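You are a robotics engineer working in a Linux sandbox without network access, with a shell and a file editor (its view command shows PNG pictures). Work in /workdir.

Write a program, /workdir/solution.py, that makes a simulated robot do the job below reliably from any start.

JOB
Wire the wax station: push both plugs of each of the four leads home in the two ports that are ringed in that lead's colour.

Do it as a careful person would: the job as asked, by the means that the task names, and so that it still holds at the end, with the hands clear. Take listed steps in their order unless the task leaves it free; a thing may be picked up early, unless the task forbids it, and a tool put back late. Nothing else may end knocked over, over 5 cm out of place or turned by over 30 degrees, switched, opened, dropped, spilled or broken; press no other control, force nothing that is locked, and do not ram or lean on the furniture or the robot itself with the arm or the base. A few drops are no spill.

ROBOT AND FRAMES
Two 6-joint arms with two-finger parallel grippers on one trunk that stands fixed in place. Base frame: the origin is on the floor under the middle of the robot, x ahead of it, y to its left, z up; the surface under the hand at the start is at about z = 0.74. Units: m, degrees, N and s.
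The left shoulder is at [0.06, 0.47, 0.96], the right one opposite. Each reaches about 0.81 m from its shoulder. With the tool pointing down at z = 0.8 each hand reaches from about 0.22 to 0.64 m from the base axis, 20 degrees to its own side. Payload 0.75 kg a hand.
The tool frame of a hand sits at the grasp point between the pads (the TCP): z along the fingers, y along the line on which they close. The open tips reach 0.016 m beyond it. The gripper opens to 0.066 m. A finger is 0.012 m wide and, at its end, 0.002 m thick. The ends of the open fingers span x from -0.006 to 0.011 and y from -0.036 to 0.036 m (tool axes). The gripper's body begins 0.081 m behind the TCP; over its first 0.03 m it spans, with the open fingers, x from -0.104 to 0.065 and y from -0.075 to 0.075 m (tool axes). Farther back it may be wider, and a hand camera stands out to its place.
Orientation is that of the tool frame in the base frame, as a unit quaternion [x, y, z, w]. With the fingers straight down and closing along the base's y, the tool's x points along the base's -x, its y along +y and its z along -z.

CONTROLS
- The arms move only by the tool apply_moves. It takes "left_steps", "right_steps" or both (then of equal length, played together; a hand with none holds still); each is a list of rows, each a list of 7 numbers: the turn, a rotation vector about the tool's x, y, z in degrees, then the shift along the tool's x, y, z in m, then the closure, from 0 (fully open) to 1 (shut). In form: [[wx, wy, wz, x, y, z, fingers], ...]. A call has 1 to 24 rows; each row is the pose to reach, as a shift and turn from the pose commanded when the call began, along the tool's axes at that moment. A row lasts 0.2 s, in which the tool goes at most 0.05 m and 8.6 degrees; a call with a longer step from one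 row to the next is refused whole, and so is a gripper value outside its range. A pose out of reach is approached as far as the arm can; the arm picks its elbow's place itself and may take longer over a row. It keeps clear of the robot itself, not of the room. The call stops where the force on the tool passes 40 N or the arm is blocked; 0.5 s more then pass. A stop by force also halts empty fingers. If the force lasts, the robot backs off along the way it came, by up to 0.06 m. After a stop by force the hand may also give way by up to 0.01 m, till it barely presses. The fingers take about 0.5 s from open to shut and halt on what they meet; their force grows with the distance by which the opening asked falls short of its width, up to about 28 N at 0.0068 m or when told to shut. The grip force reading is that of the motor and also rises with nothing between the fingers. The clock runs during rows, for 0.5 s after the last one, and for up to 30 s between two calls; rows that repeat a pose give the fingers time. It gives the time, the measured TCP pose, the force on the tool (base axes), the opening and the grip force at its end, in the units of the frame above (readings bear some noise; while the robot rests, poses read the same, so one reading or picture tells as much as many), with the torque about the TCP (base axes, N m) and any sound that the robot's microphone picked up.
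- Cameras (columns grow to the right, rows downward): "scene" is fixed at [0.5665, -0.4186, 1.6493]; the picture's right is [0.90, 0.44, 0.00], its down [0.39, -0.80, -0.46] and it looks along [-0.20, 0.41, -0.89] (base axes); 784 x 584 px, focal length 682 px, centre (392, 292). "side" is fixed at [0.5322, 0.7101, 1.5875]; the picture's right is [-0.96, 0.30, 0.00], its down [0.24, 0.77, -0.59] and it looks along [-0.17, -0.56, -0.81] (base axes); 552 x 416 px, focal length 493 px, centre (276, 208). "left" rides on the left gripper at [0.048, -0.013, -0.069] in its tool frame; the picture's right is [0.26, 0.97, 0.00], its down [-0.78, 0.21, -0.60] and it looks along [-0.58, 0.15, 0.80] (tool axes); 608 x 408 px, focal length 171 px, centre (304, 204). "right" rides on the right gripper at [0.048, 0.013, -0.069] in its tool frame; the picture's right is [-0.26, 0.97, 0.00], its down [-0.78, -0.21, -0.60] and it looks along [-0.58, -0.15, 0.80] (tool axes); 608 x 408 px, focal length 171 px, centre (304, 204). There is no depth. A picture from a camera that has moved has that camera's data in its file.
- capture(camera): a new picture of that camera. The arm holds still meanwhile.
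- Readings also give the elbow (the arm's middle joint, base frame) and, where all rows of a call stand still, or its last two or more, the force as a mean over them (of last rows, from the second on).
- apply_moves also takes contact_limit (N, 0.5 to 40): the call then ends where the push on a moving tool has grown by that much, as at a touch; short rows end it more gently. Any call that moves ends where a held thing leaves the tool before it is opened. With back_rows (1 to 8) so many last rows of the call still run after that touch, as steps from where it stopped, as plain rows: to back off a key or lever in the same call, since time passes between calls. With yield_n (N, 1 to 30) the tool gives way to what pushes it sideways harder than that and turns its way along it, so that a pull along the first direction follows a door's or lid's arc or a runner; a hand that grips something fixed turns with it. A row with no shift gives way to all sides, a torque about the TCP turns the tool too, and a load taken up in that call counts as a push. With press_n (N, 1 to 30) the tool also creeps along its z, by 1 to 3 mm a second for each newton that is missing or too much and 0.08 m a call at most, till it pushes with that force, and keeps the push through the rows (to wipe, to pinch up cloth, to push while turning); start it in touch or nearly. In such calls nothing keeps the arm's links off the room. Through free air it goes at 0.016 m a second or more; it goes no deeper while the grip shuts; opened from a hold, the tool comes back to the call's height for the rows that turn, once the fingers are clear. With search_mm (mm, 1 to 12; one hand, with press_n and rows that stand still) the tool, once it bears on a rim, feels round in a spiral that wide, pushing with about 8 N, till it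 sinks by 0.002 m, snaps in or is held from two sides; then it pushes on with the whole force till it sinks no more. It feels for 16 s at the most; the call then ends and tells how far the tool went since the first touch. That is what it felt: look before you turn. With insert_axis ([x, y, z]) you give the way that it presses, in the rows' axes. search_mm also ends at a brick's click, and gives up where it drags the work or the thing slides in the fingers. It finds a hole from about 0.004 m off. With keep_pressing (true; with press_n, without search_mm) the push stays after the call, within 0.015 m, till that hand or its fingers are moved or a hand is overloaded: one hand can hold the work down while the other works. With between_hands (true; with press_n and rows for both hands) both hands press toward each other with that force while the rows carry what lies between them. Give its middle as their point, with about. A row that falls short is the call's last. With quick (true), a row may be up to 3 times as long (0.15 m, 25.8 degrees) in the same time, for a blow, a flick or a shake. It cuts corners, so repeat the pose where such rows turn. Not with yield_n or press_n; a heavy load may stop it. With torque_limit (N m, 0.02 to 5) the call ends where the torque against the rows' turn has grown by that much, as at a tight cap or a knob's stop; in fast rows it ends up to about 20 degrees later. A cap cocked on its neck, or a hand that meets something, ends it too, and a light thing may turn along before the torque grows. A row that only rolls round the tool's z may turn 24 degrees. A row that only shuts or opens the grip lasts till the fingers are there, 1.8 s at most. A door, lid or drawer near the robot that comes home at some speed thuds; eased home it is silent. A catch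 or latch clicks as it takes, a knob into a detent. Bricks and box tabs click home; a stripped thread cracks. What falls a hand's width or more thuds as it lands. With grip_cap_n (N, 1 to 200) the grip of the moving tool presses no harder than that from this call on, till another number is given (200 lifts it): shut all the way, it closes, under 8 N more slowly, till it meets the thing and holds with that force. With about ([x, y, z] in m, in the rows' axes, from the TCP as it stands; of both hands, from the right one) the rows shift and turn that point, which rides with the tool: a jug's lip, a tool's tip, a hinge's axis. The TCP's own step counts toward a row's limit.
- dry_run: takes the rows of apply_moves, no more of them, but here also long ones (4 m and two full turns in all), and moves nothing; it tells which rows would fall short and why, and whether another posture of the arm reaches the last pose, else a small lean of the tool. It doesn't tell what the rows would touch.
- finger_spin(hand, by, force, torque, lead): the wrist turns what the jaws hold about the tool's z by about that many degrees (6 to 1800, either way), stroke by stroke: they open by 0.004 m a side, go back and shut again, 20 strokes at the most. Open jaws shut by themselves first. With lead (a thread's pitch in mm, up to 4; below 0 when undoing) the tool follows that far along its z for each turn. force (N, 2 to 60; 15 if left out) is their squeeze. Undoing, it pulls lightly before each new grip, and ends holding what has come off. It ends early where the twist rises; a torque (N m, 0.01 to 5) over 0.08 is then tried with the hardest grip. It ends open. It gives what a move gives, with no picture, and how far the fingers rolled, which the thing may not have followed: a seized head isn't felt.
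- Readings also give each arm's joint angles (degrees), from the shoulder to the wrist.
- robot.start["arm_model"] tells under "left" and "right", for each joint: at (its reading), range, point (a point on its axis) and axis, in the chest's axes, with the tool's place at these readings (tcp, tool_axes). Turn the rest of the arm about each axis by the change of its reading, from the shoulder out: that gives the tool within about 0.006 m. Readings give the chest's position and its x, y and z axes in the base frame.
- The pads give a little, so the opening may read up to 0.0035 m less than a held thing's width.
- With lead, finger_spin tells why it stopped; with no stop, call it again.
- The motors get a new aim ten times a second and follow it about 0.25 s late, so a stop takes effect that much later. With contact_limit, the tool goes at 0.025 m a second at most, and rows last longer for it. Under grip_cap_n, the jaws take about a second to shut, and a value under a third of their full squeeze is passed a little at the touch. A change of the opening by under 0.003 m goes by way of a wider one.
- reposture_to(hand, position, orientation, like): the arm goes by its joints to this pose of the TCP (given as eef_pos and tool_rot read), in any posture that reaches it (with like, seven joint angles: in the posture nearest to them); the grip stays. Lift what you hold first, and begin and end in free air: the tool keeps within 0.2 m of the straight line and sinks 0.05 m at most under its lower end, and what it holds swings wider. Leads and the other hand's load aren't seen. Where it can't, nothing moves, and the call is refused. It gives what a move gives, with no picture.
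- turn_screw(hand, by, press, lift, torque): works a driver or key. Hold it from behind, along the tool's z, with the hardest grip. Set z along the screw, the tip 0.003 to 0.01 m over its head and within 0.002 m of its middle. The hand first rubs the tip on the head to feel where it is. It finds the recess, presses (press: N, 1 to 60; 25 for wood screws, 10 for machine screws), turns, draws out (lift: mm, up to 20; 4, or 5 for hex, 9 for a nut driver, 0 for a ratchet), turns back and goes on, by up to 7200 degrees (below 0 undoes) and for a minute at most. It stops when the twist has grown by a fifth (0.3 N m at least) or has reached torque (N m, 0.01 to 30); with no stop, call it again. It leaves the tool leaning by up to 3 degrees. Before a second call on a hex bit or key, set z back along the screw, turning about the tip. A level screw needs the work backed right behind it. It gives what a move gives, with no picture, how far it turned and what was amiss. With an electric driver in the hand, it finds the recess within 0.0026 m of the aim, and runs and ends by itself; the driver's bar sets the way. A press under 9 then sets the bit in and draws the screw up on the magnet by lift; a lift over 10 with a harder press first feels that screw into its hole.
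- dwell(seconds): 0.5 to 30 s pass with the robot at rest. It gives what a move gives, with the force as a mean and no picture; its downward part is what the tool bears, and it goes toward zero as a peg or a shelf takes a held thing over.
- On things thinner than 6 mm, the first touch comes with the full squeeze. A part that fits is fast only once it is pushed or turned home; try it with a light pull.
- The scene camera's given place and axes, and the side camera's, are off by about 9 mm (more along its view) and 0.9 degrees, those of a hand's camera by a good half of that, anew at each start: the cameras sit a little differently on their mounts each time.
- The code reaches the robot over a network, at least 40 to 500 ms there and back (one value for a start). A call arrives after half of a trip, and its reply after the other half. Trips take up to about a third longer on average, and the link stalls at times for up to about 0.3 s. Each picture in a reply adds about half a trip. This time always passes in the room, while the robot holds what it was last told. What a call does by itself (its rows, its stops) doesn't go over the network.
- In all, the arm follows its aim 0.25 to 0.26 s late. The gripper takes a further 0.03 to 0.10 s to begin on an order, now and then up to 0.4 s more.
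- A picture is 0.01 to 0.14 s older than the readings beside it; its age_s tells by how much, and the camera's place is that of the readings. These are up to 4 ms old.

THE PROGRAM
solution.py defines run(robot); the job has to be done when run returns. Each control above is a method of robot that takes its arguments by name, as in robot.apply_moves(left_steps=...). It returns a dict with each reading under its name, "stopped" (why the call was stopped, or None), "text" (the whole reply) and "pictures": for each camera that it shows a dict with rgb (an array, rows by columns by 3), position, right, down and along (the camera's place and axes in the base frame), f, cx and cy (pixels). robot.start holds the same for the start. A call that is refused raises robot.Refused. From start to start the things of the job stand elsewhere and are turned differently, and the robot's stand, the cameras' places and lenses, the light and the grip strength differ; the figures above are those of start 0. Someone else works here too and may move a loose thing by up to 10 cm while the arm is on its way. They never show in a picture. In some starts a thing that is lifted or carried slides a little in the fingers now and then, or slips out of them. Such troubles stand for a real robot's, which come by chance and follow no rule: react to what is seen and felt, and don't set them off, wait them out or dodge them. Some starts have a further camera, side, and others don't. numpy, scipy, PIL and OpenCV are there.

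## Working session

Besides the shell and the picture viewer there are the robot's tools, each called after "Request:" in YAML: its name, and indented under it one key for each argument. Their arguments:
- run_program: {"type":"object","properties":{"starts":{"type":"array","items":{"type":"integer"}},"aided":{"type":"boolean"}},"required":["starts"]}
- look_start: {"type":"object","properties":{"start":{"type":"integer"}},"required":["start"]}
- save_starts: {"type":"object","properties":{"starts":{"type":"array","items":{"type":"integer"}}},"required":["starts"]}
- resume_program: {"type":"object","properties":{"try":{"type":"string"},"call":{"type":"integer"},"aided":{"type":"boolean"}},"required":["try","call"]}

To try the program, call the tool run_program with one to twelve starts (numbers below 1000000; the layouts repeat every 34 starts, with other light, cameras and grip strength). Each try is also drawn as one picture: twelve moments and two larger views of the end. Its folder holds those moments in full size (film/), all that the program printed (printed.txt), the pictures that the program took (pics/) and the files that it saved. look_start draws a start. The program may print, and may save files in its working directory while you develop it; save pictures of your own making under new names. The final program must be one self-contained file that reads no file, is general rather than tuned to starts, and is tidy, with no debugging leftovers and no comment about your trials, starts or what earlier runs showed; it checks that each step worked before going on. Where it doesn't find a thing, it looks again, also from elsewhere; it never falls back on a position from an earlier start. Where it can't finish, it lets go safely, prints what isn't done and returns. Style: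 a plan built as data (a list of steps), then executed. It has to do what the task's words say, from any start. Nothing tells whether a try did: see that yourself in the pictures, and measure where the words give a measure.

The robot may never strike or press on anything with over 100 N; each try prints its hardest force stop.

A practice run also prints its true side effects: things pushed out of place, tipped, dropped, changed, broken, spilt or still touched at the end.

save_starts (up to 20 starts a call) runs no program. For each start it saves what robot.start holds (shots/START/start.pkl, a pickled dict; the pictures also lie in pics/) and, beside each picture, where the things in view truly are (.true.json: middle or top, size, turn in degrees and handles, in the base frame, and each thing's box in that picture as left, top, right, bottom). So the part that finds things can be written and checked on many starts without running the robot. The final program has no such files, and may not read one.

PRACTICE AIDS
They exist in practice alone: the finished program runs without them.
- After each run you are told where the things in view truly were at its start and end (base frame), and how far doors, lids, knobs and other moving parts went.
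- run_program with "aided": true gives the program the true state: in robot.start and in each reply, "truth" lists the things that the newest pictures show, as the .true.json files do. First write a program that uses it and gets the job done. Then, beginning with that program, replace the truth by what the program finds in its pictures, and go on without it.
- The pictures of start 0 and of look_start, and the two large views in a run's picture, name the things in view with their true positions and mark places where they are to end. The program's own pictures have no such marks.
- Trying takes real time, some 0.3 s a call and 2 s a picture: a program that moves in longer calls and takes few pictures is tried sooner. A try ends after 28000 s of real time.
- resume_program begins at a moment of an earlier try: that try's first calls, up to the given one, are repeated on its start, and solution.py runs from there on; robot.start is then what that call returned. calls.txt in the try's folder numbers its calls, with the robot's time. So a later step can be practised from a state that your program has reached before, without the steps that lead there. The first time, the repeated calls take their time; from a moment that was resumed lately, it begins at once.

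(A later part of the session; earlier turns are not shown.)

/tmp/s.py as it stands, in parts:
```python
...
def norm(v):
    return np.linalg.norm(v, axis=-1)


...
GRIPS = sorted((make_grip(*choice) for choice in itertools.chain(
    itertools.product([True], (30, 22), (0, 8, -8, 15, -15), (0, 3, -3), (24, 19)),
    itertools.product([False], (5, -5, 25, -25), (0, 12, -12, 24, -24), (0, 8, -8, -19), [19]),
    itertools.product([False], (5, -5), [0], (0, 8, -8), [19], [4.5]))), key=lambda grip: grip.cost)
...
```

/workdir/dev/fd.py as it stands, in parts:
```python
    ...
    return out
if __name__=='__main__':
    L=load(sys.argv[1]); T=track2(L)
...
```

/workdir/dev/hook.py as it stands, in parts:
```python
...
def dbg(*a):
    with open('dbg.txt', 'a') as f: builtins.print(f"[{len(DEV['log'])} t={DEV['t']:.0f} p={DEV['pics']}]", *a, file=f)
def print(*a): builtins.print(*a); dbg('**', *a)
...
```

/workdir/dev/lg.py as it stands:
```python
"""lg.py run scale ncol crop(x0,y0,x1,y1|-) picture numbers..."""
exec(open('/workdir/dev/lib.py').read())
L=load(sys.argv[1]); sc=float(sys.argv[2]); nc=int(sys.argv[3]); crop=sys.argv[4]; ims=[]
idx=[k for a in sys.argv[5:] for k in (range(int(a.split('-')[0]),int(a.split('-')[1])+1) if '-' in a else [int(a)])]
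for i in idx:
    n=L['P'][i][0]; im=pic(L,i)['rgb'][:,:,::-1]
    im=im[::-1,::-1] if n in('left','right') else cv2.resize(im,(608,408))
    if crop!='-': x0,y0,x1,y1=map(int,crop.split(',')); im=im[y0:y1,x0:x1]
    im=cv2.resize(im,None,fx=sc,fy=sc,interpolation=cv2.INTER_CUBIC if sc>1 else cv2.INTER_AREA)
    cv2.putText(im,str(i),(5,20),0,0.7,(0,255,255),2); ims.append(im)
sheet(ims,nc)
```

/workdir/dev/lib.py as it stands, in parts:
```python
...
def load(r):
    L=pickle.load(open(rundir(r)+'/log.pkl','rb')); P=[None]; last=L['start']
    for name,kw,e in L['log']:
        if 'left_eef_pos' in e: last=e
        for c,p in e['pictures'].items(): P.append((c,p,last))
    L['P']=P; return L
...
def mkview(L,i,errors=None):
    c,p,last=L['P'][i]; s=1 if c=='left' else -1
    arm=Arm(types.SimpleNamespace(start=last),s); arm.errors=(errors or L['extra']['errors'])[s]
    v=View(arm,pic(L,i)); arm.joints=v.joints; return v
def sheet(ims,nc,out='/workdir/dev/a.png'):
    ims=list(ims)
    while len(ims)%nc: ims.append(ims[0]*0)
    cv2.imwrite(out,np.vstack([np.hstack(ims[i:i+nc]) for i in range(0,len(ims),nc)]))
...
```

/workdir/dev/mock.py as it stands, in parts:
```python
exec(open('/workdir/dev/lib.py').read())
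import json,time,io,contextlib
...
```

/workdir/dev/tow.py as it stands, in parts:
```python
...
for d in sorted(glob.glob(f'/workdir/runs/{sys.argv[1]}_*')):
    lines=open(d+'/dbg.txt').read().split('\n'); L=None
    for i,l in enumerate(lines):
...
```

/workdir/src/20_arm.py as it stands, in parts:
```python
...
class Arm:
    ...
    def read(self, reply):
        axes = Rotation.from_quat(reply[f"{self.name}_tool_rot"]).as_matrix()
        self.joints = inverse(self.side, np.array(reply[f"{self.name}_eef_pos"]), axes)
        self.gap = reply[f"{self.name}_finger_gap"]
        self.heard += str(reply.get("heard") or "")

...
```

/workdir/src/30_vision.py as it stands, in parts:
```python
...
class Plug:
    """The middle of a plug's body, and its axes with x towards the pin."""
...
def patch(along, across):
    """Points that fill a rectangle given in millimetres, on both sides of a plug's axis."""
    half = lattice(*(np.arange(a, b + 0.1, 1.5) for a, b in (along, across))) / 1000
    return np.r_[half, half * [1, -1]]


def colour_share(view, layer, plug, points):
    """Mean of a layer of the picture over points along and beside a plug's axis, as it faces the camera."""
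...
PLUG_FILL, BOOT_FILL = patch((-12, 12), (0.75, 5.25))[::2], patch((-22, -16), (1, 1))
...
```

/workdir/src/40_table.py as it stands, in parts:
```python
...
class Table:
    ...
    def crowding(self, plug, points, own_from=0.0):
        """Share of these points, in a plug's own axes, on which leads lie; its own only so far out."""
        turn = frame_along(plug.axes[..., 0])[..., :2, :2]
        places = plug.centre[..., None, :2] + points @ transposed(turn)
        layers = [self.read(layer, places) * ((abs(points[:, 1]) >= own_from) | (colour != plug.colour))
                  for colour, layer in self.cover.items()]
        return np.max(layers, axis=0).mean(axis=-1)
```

View /workdir/runs/018_start30/film.png

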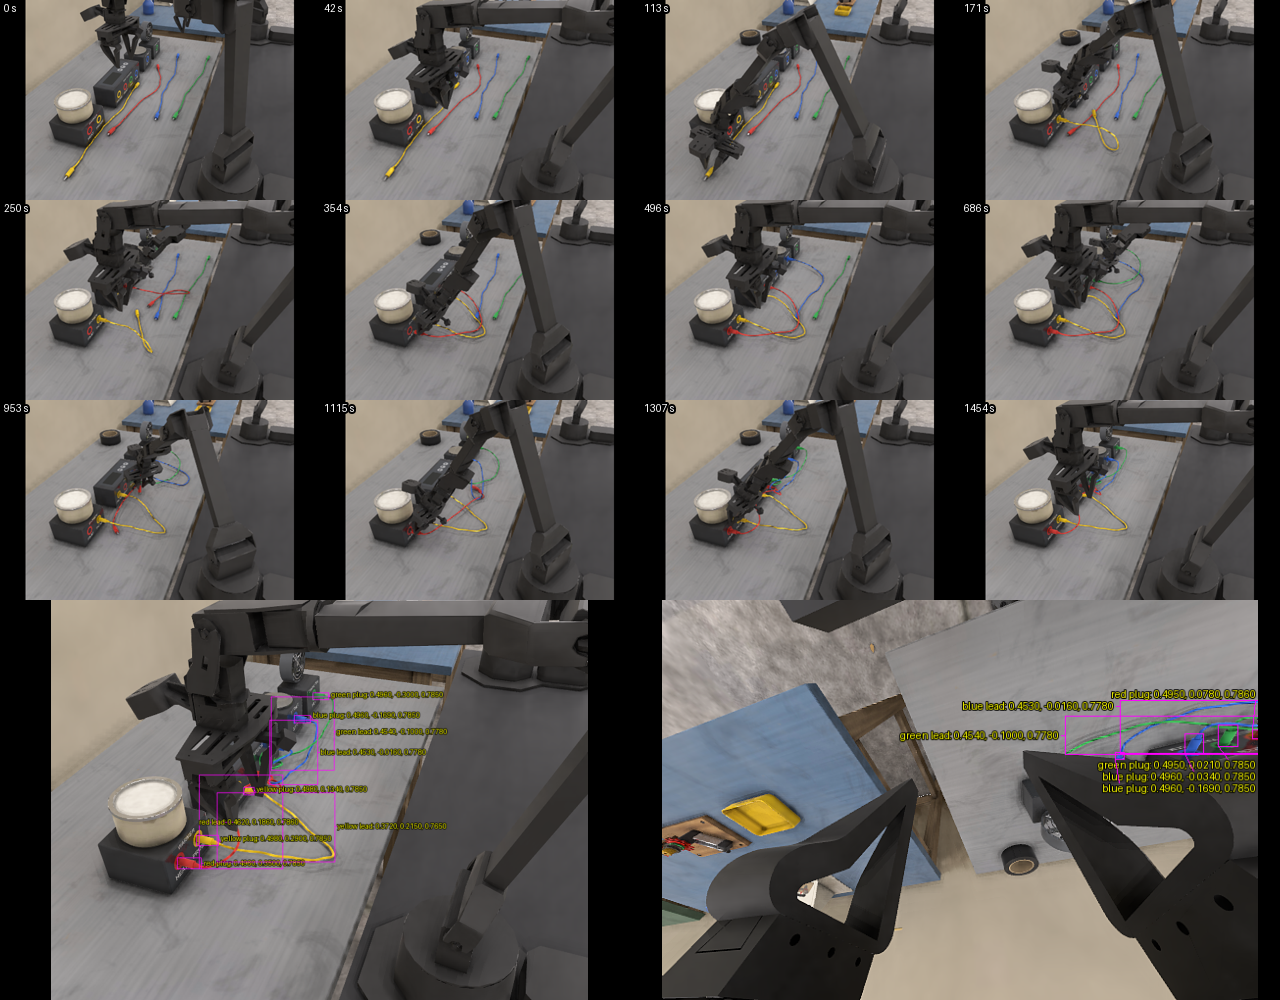

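```bash
cd /workdir; python3 dev/lg.py 018_start30 0.87 3 - 29 33 35 36 37 38 79 80 81
```

```text
(no output)
```

View /workdir/dev/a.png

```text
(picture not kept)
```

```bash
cd /workdir; python3 dev/br.py 018_start24 | cut -c1-250 | sed -n 11,200p
```

```text
[33 t62 p16] [1.6 0.3 -0.3 -2.3 -1. -2.] [-2.4 2.3 5.8] [-0.2 0.5 -0.1]
[33 t62 p16] PLAN  g[337, -348, 745]-81 b[471, -302, 745]-88 r[363, 1, 746]-86 y[222, -113, 745]-119 y[390, 344, 745]79 r[386, 491, 745]84 b[451, 179, 746]90 g[259, 135, 745]98
[33 t62 p16] MOVE cost 1.95 b[471, -302, 745]-88 port y -0.165 hold [-0.4 0. 16.1] tilt 30 roll 15 gap 0.024 seat 0 tail b[451, 179, 746]90 crowd 0.02
      right hand: seat it.
      p17 fit [3.3 -1.8 1.1] p-0.4 y-0.0 s0.96 S down [-0.9 1. 2.6] gap 11.7
[41 t118 p17] towed to [259. -491. 820.] tail b[393, -28, 746]74?
      p18 fit [-0.5 0. -0.3] p0.6 y-1.0 s0.72 ring[0.2 -0.2] S 0:-19.3(-0.7,-1.1) 0:-14.5(0.0,-0.8) 0:-12.1(-0.0,-1.2) 0:-9.1(-0.2,0.0) 4:-8.2(-0.2,0.1) 8:-7.3 12:-4.7 16:-3.9 20:-1.6 SNAP 24:0.3 24:1.0 ring[0.2 -0.2]
      p19 fit [1.2 -0.3 0.2] p-2.1 y0.8 s0.75 (review)
[63 t154 p20] PLAN  b[412, -25, 745]53 r[363, 1, 746]-86 g[337, -348, 745]-81? y[222, -113, 745]-119? y[390, 344, 745]79? r[386, 491, 745]84? g[259, 135, 745]98?
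[63 t154 p20] MOVE cost 0.35 b[412, -25, 745]53 port y -0.029 hold [0.9 0. 12.2] tilt 22 roll 0 gap 0.024 seat 10 tail None crowd 0.00
      right hand: seat it.
      p21 fit [0.4 -0.4 0.1] p-1.2 y0.1 s0.98 S down [-0.1 1.2 3.5] gap 11.8
      p22 fit [-0.7 -0.1 0.5] p0.8 y-1.0 s0.64 ring[0.1 0.] S 0:-17.8(0.2,0.7) 0:-13.8(0.3,0.5) 0:-12.1(0.5,-0.1) 0:-9.1(-0.1,-0.3) 4:-7.6(-0.4,-0.7) 8:-6.2 12:-5.7 16:-4.3 20:-3.1 SNAP 24:1.1 24:1.2 ring[0.1 0.3]
      p23 fit [1.2 -0.3 0.2] p-1.8 y1.0 s0.78 (review) (review)
[93 t208 p25] PLAN  r[363, 0, 745]-86 r[386, 491, 745]83 y[389, 345, 745]81 g[337, -348, 745]-81? y[222, -113, 745]-119? g[259, 135, 745]98?
[93 t208 p25] MOVE cost 0.07 r[386, 491, 745]83 port y 0.355 hold [1.2 0. 12.8] tilt 30 roll 0 gap 0.024 seat 15 tail r[363, 0, 745]-86 crowd 0.00
      left hand: seat it.
      p26 fit [0.4 -0.1 -0.1] p-1.5 y0.3 s0.97 S down [1.6 -1.2 3.1] gap 11.6
[101 t232 p26] towed to [375. 555. 862.] tail r[365, 86, 745]-91?
      p27 fit [-0.2 0. 1.5] p4.1 y0.0 s0.63 ring[0 0.4] S 0:-18.0(-0.1,-0.9) 0:-15.8(-1.1,-0.4) 0:-12.6(0.1,-0.1) 0:-9.2(-0.0,0.6) 4:-8.2(0.1,0.8) 8:-7.4 12:-7.0 16:-6.0 20:-4.6 SNAP 24:-0.6 24:0.2 ring[0.2 0.7]
      p28 fit [1.1 0.2 0.3] p-2.4 y0.1 s0.61 (review)
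[122 t265 p29] PLAN  r[372, 21, 745]-73 y[389, 345, 745]81? g[337, -348, 745]-81? y[222, -113, 745]-119? g[259, 135, 745]98?
[122 t265 p29] MOVE cost 0.32 r[372, 21, 745]-73 port y 0.083 hold [0.9 0. 12.2] tilt 22 roll 0 gap 0.024 seat 0 tail None crowd 0.00
      left hand: seat it.
      p30 fit [-0.3 -0. 0.8] p-0.7 y-0.1 s0.98 S down [1.1 -0.8 3.1] gap 11.3
      p31 fit [-0.3 0. 1.5] p4.1 y-0.0 s0.64 ring[0 0.1] S 0:-17.7(0.3,-1.2) 0:-14.7(0.2,-0.1) 0:-12.2(0.8,0.3) 0:-9.5(-0.2,0.5) 4:-8.0(0.0,1.0) 8:-7.7 12:-6.7 16:-4.6 SNAP 20:-0.5 20:-0.3 ring[0.2 0.2]
      p32 fit [0.7 0.1 0.2] p-1.2 y-0.1 s0.68 (review) (review) (review)
[154 t326 p35] PLAN  g[257, 136, 745]99 y[223, -113, 745]-119 g[335, -349, 745]-79 y[389, 346, 745]80
[154 t326 p35] MOVE cost 0.03 g[335, -349, 745]-79 port y -0.295 hold [1.2 0. 12.8] tilt 30 roll 0 gap 0.024 seat -10 tail g[257, 136, 745]99 crowd 0.00
      right hand: seat it.
      p36 fit [0.8 -0.2 1.3] p0.4 y-0.0 s0.96 S down [0.2 -0.3 1.6] gap 11.8
[163 t355 p36] towed to [375. -457. 939.] tail g[292, -40, 745]101?
      p37 fit [0.4 0.1 0.4] p1.9 y-0.7 s0.57 ring[0.2 -0.3] S 0:-18.3(-0.0,-0.0) 0:-14.9(-1.1,0.3) 0:-11.9(0.8,-1.1) 0:-9.4(-0.6,-1.0) 4:-8.5(-0.1,-0.9) 8:-7.3 12:-6.1 16:-4.6 20:-3.2 SNAP 24:0.7 24:1.0 ring[0.4 -0.3]
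      p38 fit [1. -0.1 0.3] p-1.3 y0.3 s0.75 (review)
[184 t388 p39] PLAN  y[225, -118, 745]-139 g[293, -15, 745]84 y[389, 346, 745]80?
[184 t388 p39] MOVE cost 2.40 g[293, -15, 745]84 port y 0.027 hold [1.2 0. 14.7] tilt 5 roll 0 gap 0.019 seat None tail None crowd 0.00
      right hand: lay it.
      p40 fit [0.5 -0. 0.2] p-0.4 y-0.1 s0.89 S down [2.4 2.7 2.4] gap 11.8 down [4.6 4.4 4.8] (review)
[198 t417 p41] PLAN  y[272, -120, 745]-138 g[347, -15, 745]81 y[225, -118, 745]-139?
[198 t417 p41] MOVE cost 0.54 g[347, -15, 745]81 port y 0.027 hold [1.2 0. 12.8] tilt 30 roll 0 gap 0.024 seat 20 tail None crowd 0.00
      right hand: seat it.
      p42 fit [0.4 -0.1 1.1] p-1.7 y-0.2 s0.96 S down [-0.2 0.7 0.8] gap 11.4
      p43 fit [-0.9 0.1 -0.3] p-1.2 y-0.2 s0.88 ring[0 0.2] S 0:-17.7(0.2,1.3) 0:-15.9(-0.6,-0.8) 0:-12.9(-0.2,0.2) 0:-10.1(0.2,1.0) 4:-8.0(-0.6,1.6) 8:-6.0 12:-4.9 16:-3.9 20:-1.8 BLK SNAP 24:-0.8 BLK 24:-0.4 ring[0.1 0.2]
      p44 fit [0.7 -0.4 0.3] p-0.9 y1.5 s0.78 (review)
[226 t468 p45] PLAN  y[298, -133, 745]-140
[237 t490 p50] PLAN  y[370, 325, 745]89 y[296, -134, 746]-134
[237 t490 p50] MOVE cost 2.12 y[370, 325, 745]89 port y 0.295 hold [1.2 0. 12.8] tilt 30 roll 0 gap 0.024 seat 10 tail y[296, -134, 746]-134 crowd 0.12
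      left hand: seat it.
      p51 fit [-1.1 -0. 0.4] p-0.2 y2.6 s0.75 S down [1.1 -0.5 2.1] gap 11.6 STOP stopped in row 4 (left hand): the force on the tool changed by as much
[246 t517 p51] towed to [361. 381. 842.] tail y[301, -93, 746]-97?
      p52 fit [-0.4 0.1 0.3] p0.6 y0.7 s0.51 ring[0.1 0.1] S 0:-22.1(-0.2,-0.5) 0:-19.8(1.0,0.1) 0:-15.2(1.6,-0.2) 0:-14.0(1.0,0.4) 4:-13.1(1.2,0.4) 8:-12.0 12:-11.2 16:-8.2 20:-4.8 SNAP 24:-0.8 24:-0.2 ring[0 0.9]
      p53 fit [1.1 0.2 0.2] p-1.0 y-0.2 s0.66 (review)
[267 t550 p54] PLAN  y[344, -99, 746]-120
[267 t550 p54] MOVE cost 2.38 y[344, -99, 746]-120 port y 0.139 hold [1.2 0. 14.7] tilt -5 roll 0 gap 0.019 seat None tail None crowd 0.00
      right hand: lay it.
      p55 fit [-1.1 -0.4 1.8] p-0.8 y1.5 s0.89 S down [1.8 1.9 1.9] gap 11.4 down [4.7 2.9 3.8] (review)
[282 t584 p56] PLAN  y[347, -56, 745]-112
[282 t584 p56] MOVE cost 0.50 y[347, -56, 745]-112 port y 0.139 hold [-1.4 0. 14.3] tilt 30 roll 0 gap 0.024 seat 0 tail None crowd 0.00
      left hand: seat it.
      p57 fit [0.3 -0.5 0.8] p0.3 y-3.5 s0.51 S down [0.2 -0.7 0.] gap 11.3
      p58 fit [0.4 -0.1 0.4] p-0.2 y0.2 s0.20
[293 t614 p58] ** Step 'seat' failed: the plug does not lie well in the fingers.
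      down [0.6 -1. 3.1] (review)
[301 t634 p59] PLAN  y[381, 45, 746]-94
[301 t634 p59] MOVE cost 0.50 y[381, 45, 746]-94 port y 0.139 hold [1.2 0. 12.8] tilt 30 roll 0 gap 0.024 seat 0 tail None crowd 0.00
      left hand: seat it.
      p60 fit [-0.2 -0.1 2.8] p2.2 y2.7 s0.94 S down [1. -0.1 2.3] gap 11.7
      p61 fit [-0.6 0.2 1.9] p6.8 y0.4 s0.62 ring[0.1 0.2] S 0:-21.5(-1.1,0.7) 0:-17.7(-0.3,0.3) 0:-15.9(-0.2,0.9) 0:-13.6(-0.1,0.0) 4:-12.8(0.3,0.3) 8:-12.5 12:-12.2 16:-11.9 20:-11.7 -0:-20.2(1.0,-1.1)
      p62 fit [-1. -0.1 0.3] p3.1 y-0.3 s0.71 ring[0.2 0.3] S 0:-21.6(-0.3,0.1) 0:-19.6(-0.6,-0.3) 0:-15.4(1.0,0.0) 0:-13.2(0.3,-0.2) 4:-12.1(0.0,0.8) 8:-10.3 12:-7.1 16:-4.8 SNAP 20:-0.5 20:-0.2 ring[0.3 0.5]
      p63 fit [0.9 -0. 0.3] p-0.5 y-0.1 s0.73
[339 t696 p63] PLAN 
      ring[0.2 0.5]
      p64 fit [-1.9 -1.1 -0.] p1.0 y3.6 s0.76
[341 t701 p64] ** Step 'inspect' failed: a red plug is loose.
[341 t701 p64] PLAN 
[341 t701 p64] MOVE cost 0.00 r[488, 355, 783]1 port y 0.355 hold [1.2 0. 12.8] tilt 30 roll 15 gap 0.024 seat 15 tail None crowd 0.00
      left hand: seat it. ring[0 0.4]
      p65 fit [-1.9 -1.1 -0.1] p1.1 y3.1 s0.76 S down [0.1 -0.6 -0.1] gap 11.6 4:-2.6(0.0,0.0) 8:-1.4 12:-1.3 16:-0.5 20:-0.4 24:0.4 28:0.9 32:2.1 36:2.6 ring[0.2 0.7]
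      p66 fit [0.9 0.2 0.3] p-1.8 y0.2 s0.64
[360 t728 p66] PLAN 
      ring[0.1 0.5]
      p67 fit [0.9 -0.1 0.2] p-0.9 y0.9 s0.73 ring[0.3 0.4]
      p68 fit [0.8 -0. 0.3] p-0.7 y-0.0 s0.78 ring[0.1 0.5]
      p69 fit [0.2 0.4 0.3] p-0.5 y-1.1 s0.80 ring[0.5 0.4]
      p70 fit [-0.8 0.6 0.2] p1.3 y-1.9 s0.81
[368 t744 p70] ** Step 'inspect' failed: a green plug is loose.
[368 t744 p70] PLAN 
[368 t744 p70] MOVE cost 0.00 g[492, 27, 784]1 port y 0.027 hold [1.2 0. 12.8] tilt 30 roll -5 gap 0.024 seat -5 tail None crowd 0.00
      left hand: seat it. ring[0.3 0.5]
      p71 fit [-0.5 0.5 0.2] p0.7 y-1.7 s0.79 S down [0.1 0.8 -1.5] gap 11.5 4:-1.5(0.9,0.7) 8:-1.4 12:-0.5 16:-0.5 20:-0.1 24:0.1 BLK 28:-0.5 BLK 32:-0.5 BLK 36:-0.4 ring[0.4 0.3]
      p72 fit [0.4 -0. 0.1] p0.2 y-0.2 s0.70
[387 t772 p72] PLAN 
      ring[0.2 0.7]
      p73 fit [0.8 0.2 0.3] p-2.1 y0.3 s0.66 ring[0.2 0.6]
      p74 fit [0.7 -0.1 0.2] p-0.4 y0.6 s0.71 ring[-0.1 0.5]
      p75 fit [0.8 -0.1 0.3] p-0.4 y0.1 s0.81 ring[0.4 0.5]
      p76 fit [0.2 0.4 0.3] p-0.3 y-1.1 s0.79 ring[0.1 0.3]
      p77 fit [0.6 -0.1 0.3] p-1.1 y0.4 s0.82 ring[0.3 -0.]
      p78 fit [0.6 -0.2 0.3] p-0.8 y1.0 s0.82 ring[0.6 0.1]
      p79 fit [0.8 0.7 0.] p-0.5 y-2.4 s0.81
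[402 t805 p79] PLAN 
[405 t812 p79] ** Done: all eight plugs are home.
[405 t812 p79] END real 1519 cpu 117
     
```

```bash
cd /workdir; python3 dev/lg.py 018_start24 0.66 4 - 45 50 51 52 53 54 55 56 57 58 59 60 61 63 64 70
```

```text
(no output)
```

View /workdir/dev/a.png

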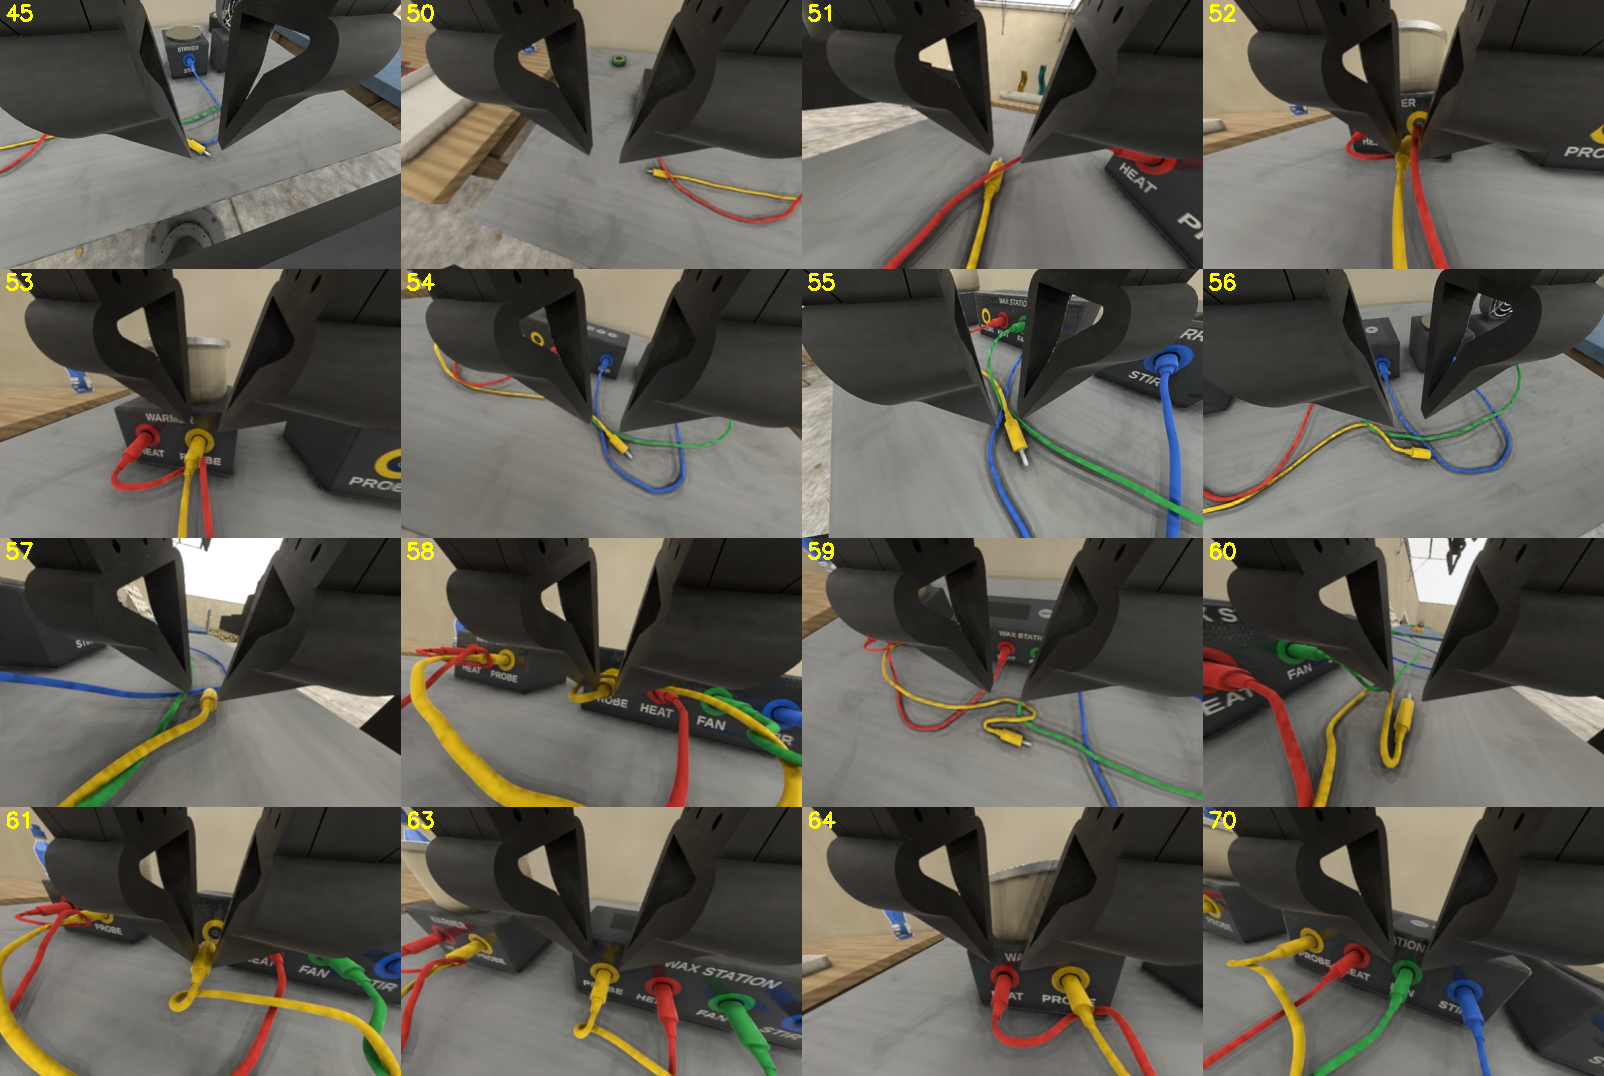

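```bash
cd /workdir; cat > dev/cov.py <<'E'
"""cov.py batch...: how covered each taken plug was"""
exec(open('/workdir/dev/lib.py').read())
import io,zlib,re
class U(pickle.Unpickler):
    def persistent_load(s,p): return globals()[p[1]] if p[0]=='cls' else None if p[0]=='robot' else GRIPS[p[1]%len(GRIPS)]
def thaw(b): return U(io.BytesIO(zlib.decompress(b))).load()
if __name__=='__main__':
  for b in sys.argv[1:]:
    for d in sorted(glob.glob(f'/workdir/runs/{b}_*')):
        L=pickle.load(open(d+'/log.pkl','rb')); txt=open(d+'/dbg.txt').read().split('\n')
        for l in txt:
            m=re.match(r'\[(\d+) t=\d+ p=(\d+)\] MOVE cost (\S+) (\w)\[(\d+), (-?\d+), (\d+)\].*seat (\S+) tail (.*) crowd (\S+)',l)
            if not m or int(m[7])>775: continue
            J=thaw(L['snaps'][int(m[1])]); c=np.array([int(m[5]),int(m[6])])/1000
            p=min(J.table.plugs,key=lambda p:norm(p.centre[:2]-c))
            body=J.table.crowding(p,patch((-14,14),(0.75,6)),own_from=np.inf); nose=J.table.crowding(p,patch((14,24),(0.75,3)),own_from=np.inf)
            oth=[(J.table.crowding(q,patch((-14,14),(0.75,6)),own_from=np.inf),q.fresh) for q in J.table.plugs if q.colour==p.colour and q is not p]
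            if body>0.01 or nose>0.01 or float(m[10])>0.03: print(d.split('/')[-1],'p',int(m[2])+1,m[4],c,'cost',m[3],'seat',m[8],'crowd',m[10],'body %.2f nose %.2f'%(body,nose),'other',np.round(oth,2).tolist(),'tail',m[9])
E
python3 dev/cov.py 017 018
```

```text
017_start10 p 30 r [ 0.346 -0.013] cost 2.40 seat 0 crowd 0.18 body 0.00 nose 0.00 other [] tail None
017_start10 p 34 b [ 0.36  -0.077] cost 0.94 seat 10 crowd 0.00 body 0.00 nose 0.07 other [] tail None
017_start10 p 50 g [ 0.322 -0.178] cost 2.31 seat -10 crowd 0.16 body 0.00 nose 0.10 other [[0.0, 1.0]] tail g[250, 304, 745]94
017_start11 p 49 r [0.337 0.277] cost 2.36 seat None crowd 0.00 body 0.17 nose 0.00 other [[0.029999999329447746, 1.0]] tail r[361, -221, 745]-94
017_start11 p 55 r [0.354 0.013] cost 0.00 seat 0 crowd 0.00 body 0.00 nose 0.11 other [] tail None
017_start13 p 22 g [0.368 0.201] cost 0.82 seat -30 crowd 0.00 body 0.00 nose 0.52 other [[0.0, 1.0]] tail g[498, -259, 741]-80!
017_start15 p 26 b [ 0.426 -0.058] cost 2.88 seat 10 crowd 0.18 body 0.22 nose 0.00 other [] tail None
017_start15 p 47 g [0.423 0.067] cost 2.87 seat 20 crowd 0.12 body 0.00 nose 0.00 other [] tail None
017_start16 p 47 b [ 0.368 -0.224] cost 2.16 seat 0 crowd 0.13 body 0.00 nose 0.00 other [[0.0, 1.0]] tail b[412, 241, 746]48
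017_start18 p 25 b [ 0.282 -0.036] cost 2.16 seat 5 crowd 0.13 body 0.00 nose 0.00 other [] tail None
017_start19 p 46 y [0.362 0.327] cost 2.43 seat None crowd 0.00 body 0.09 nose 0.00 other [[0.0, 1.0]] tail y[392, -163, 747]-88!
017_start20 p 32 r [0.357 0.105] cost 2.47 seat 0 crowd 0.19 body 0.16 nose 0.00 other [] tail None
017_start21 p 39 r [0.342 0.026] cost 1.84 seat 0 crowd 0.06 body 0.00 nose 0.00 other [] tail None
017_start22 p 30 r [0.45  0.197] cost 2.12 seat 0 crowd 0.12 body 0.00 nose 0.00 other [] tail None
017_start23 p 32 y [0.413 0.231] cost 2.31 seat None crowd 0.00 body 0.00 nose 0.06 other [] tail None
018_start102 p 39 g [ 0.397 -0.203] cost 2.33 seat None crowd 0.00 body 0.17 nose 0.00 other [[0.0, 1.0]] tail g[270, 271, 748]86
018_start102 p 56 y [0.37  0.307] cost 2.04 seat 10 crowd 0.10 body 0.20 nose 0.00 other [] tail None
018_start104 p 30 y [0.379 0.155] cost 0.89 seat 0 crowd 0.01 body 0.00 nose 0.19 other [] tail None
018_start24 p 51 y [0.37  0.325] cost 2.12 seat 10 crowd 0.12 body 0.00 nose 0.00 other [[0.0, 1.0]] tail y[296, -134, 746]-134
018_start24 p 57 y [ 0.347 -0.056] cost 0.50 seat 0 crowd 0.00 body 0.00 nose 0.42 other [] tail None
018_start26 p 30 y [0.384 0.127] cost 2.15 seat 0 crowd 0.11 body 0.00 nose 0.00 other [] tail None
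018_start30 p 80 b [0.337 0.173] cost 3.05 seat -20 crowd 0.18 body 0.19 nose 0.57 other [] tail None
018_start30 p 112 r [0.401 0.008] cost 0.53 seat 0 crowd 0.00 body 0.01 nose 0.00 other [] tail None
```

```bash
cd /workdir; cat > dev/cov2.py <<'E'
"""cov2.py batch...: foreign colour on the plug in the hover pictures"""
exec(open('/workdir/dev/cov.py').read().split("if __name__")[0])
ims=[]
for b in sys.argv[1:]:
    for d in sorted(glob.glob(f'/workdir/runs/{b}_*')):
        L=load(d.split('/')[-1]) if len(glob.glob(d+'*'))>=1 else None
        txt=open(d+'/dbg.txt').read().split('\n')
        for l in txt:
            m=re.match(r'\[(\d+) t=\d+ p=(\d+)\] MOVE cost (\S+) (\w)\[(\d+), (-?\d+), (\d+)\].*seat (\S+) tail (.*) crowd (\S+)',l)
            if not m or int(m[7])>775: continue
            i=int(m[2])+1; side,err=L['views'][i]; v=mkview(L,i,{side:err})
            f=[f for f in L['fits'] if f['pic']==i]
            if not f: continue
            f=max(f,key=lambda f:f['share']); p=Plug(f['colour'],*f['fit'])
            other=np.float32(np.max([k for c,k in v.masks.items() if c!=p.colour],axis=0))
            a=colour_share(v,other,p,PLUG_FILL); 
            if a>0.01:
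                print(d.split('/')[-1],'p',i,m[4],'cost',m[3],'seat',m[8],'crowd',m[10],'foreign %.2f'%a,'tail',m[9])
                im=(v.rgb*255).astype(np.uint8)[::-1,::-1,::-1][130:330,204:404]; im=cv2.resize(im,None,fx=1.3,fy=1.3,interpolation=cv2.INTER_CUBIC)
                cv2.putText(im,f"{d.split('/')[-1][1:].replace('_start',' ')} p{i} {a:.2f} {m[8]}",(3,15),0,0.55,(0,255,255),2); ims.append(im)
sheet(ims,6)
E
python3 dev/cov2.py 017 018
```

```text
017_start11 p 49 r cost 2.36 seat None crowd 0.00 foreign 0.15 tail r[361, -221, 745]-94
017_start15 p 26 b cost 2.88 seat 10 crowd 0.18 foreign 0.27 tail None
017_start19 p 46 y cost 2.43 seat None crowd 0.00 foreign 0.13 tail y[392, -163, 747]-88!
017_start20 p 32 r cost 2.47 seat 0 crowd 0.19 foreign 0.02 tail None
017_start21 p 21 y cost 1.79 seat 0 crowd 0.03 foreign 0.03 tail None
018_start102 p 56 y cost 2.04 seat 10 crowd 0.10 foreign 0.19 tail None
018_start24 p 51 y cost 2.12 seat 10 crowd 0.12 foreign 0.22 tail y[296, -134, 746]-134
018_start30 p 80 b cost 3.05 seat -20 crowd 0.18 foreign 0.24 tail None
018_start30 p 103 r cost 2.19 seat 15 crowd 0.00 foreign 0.18 tail None
```

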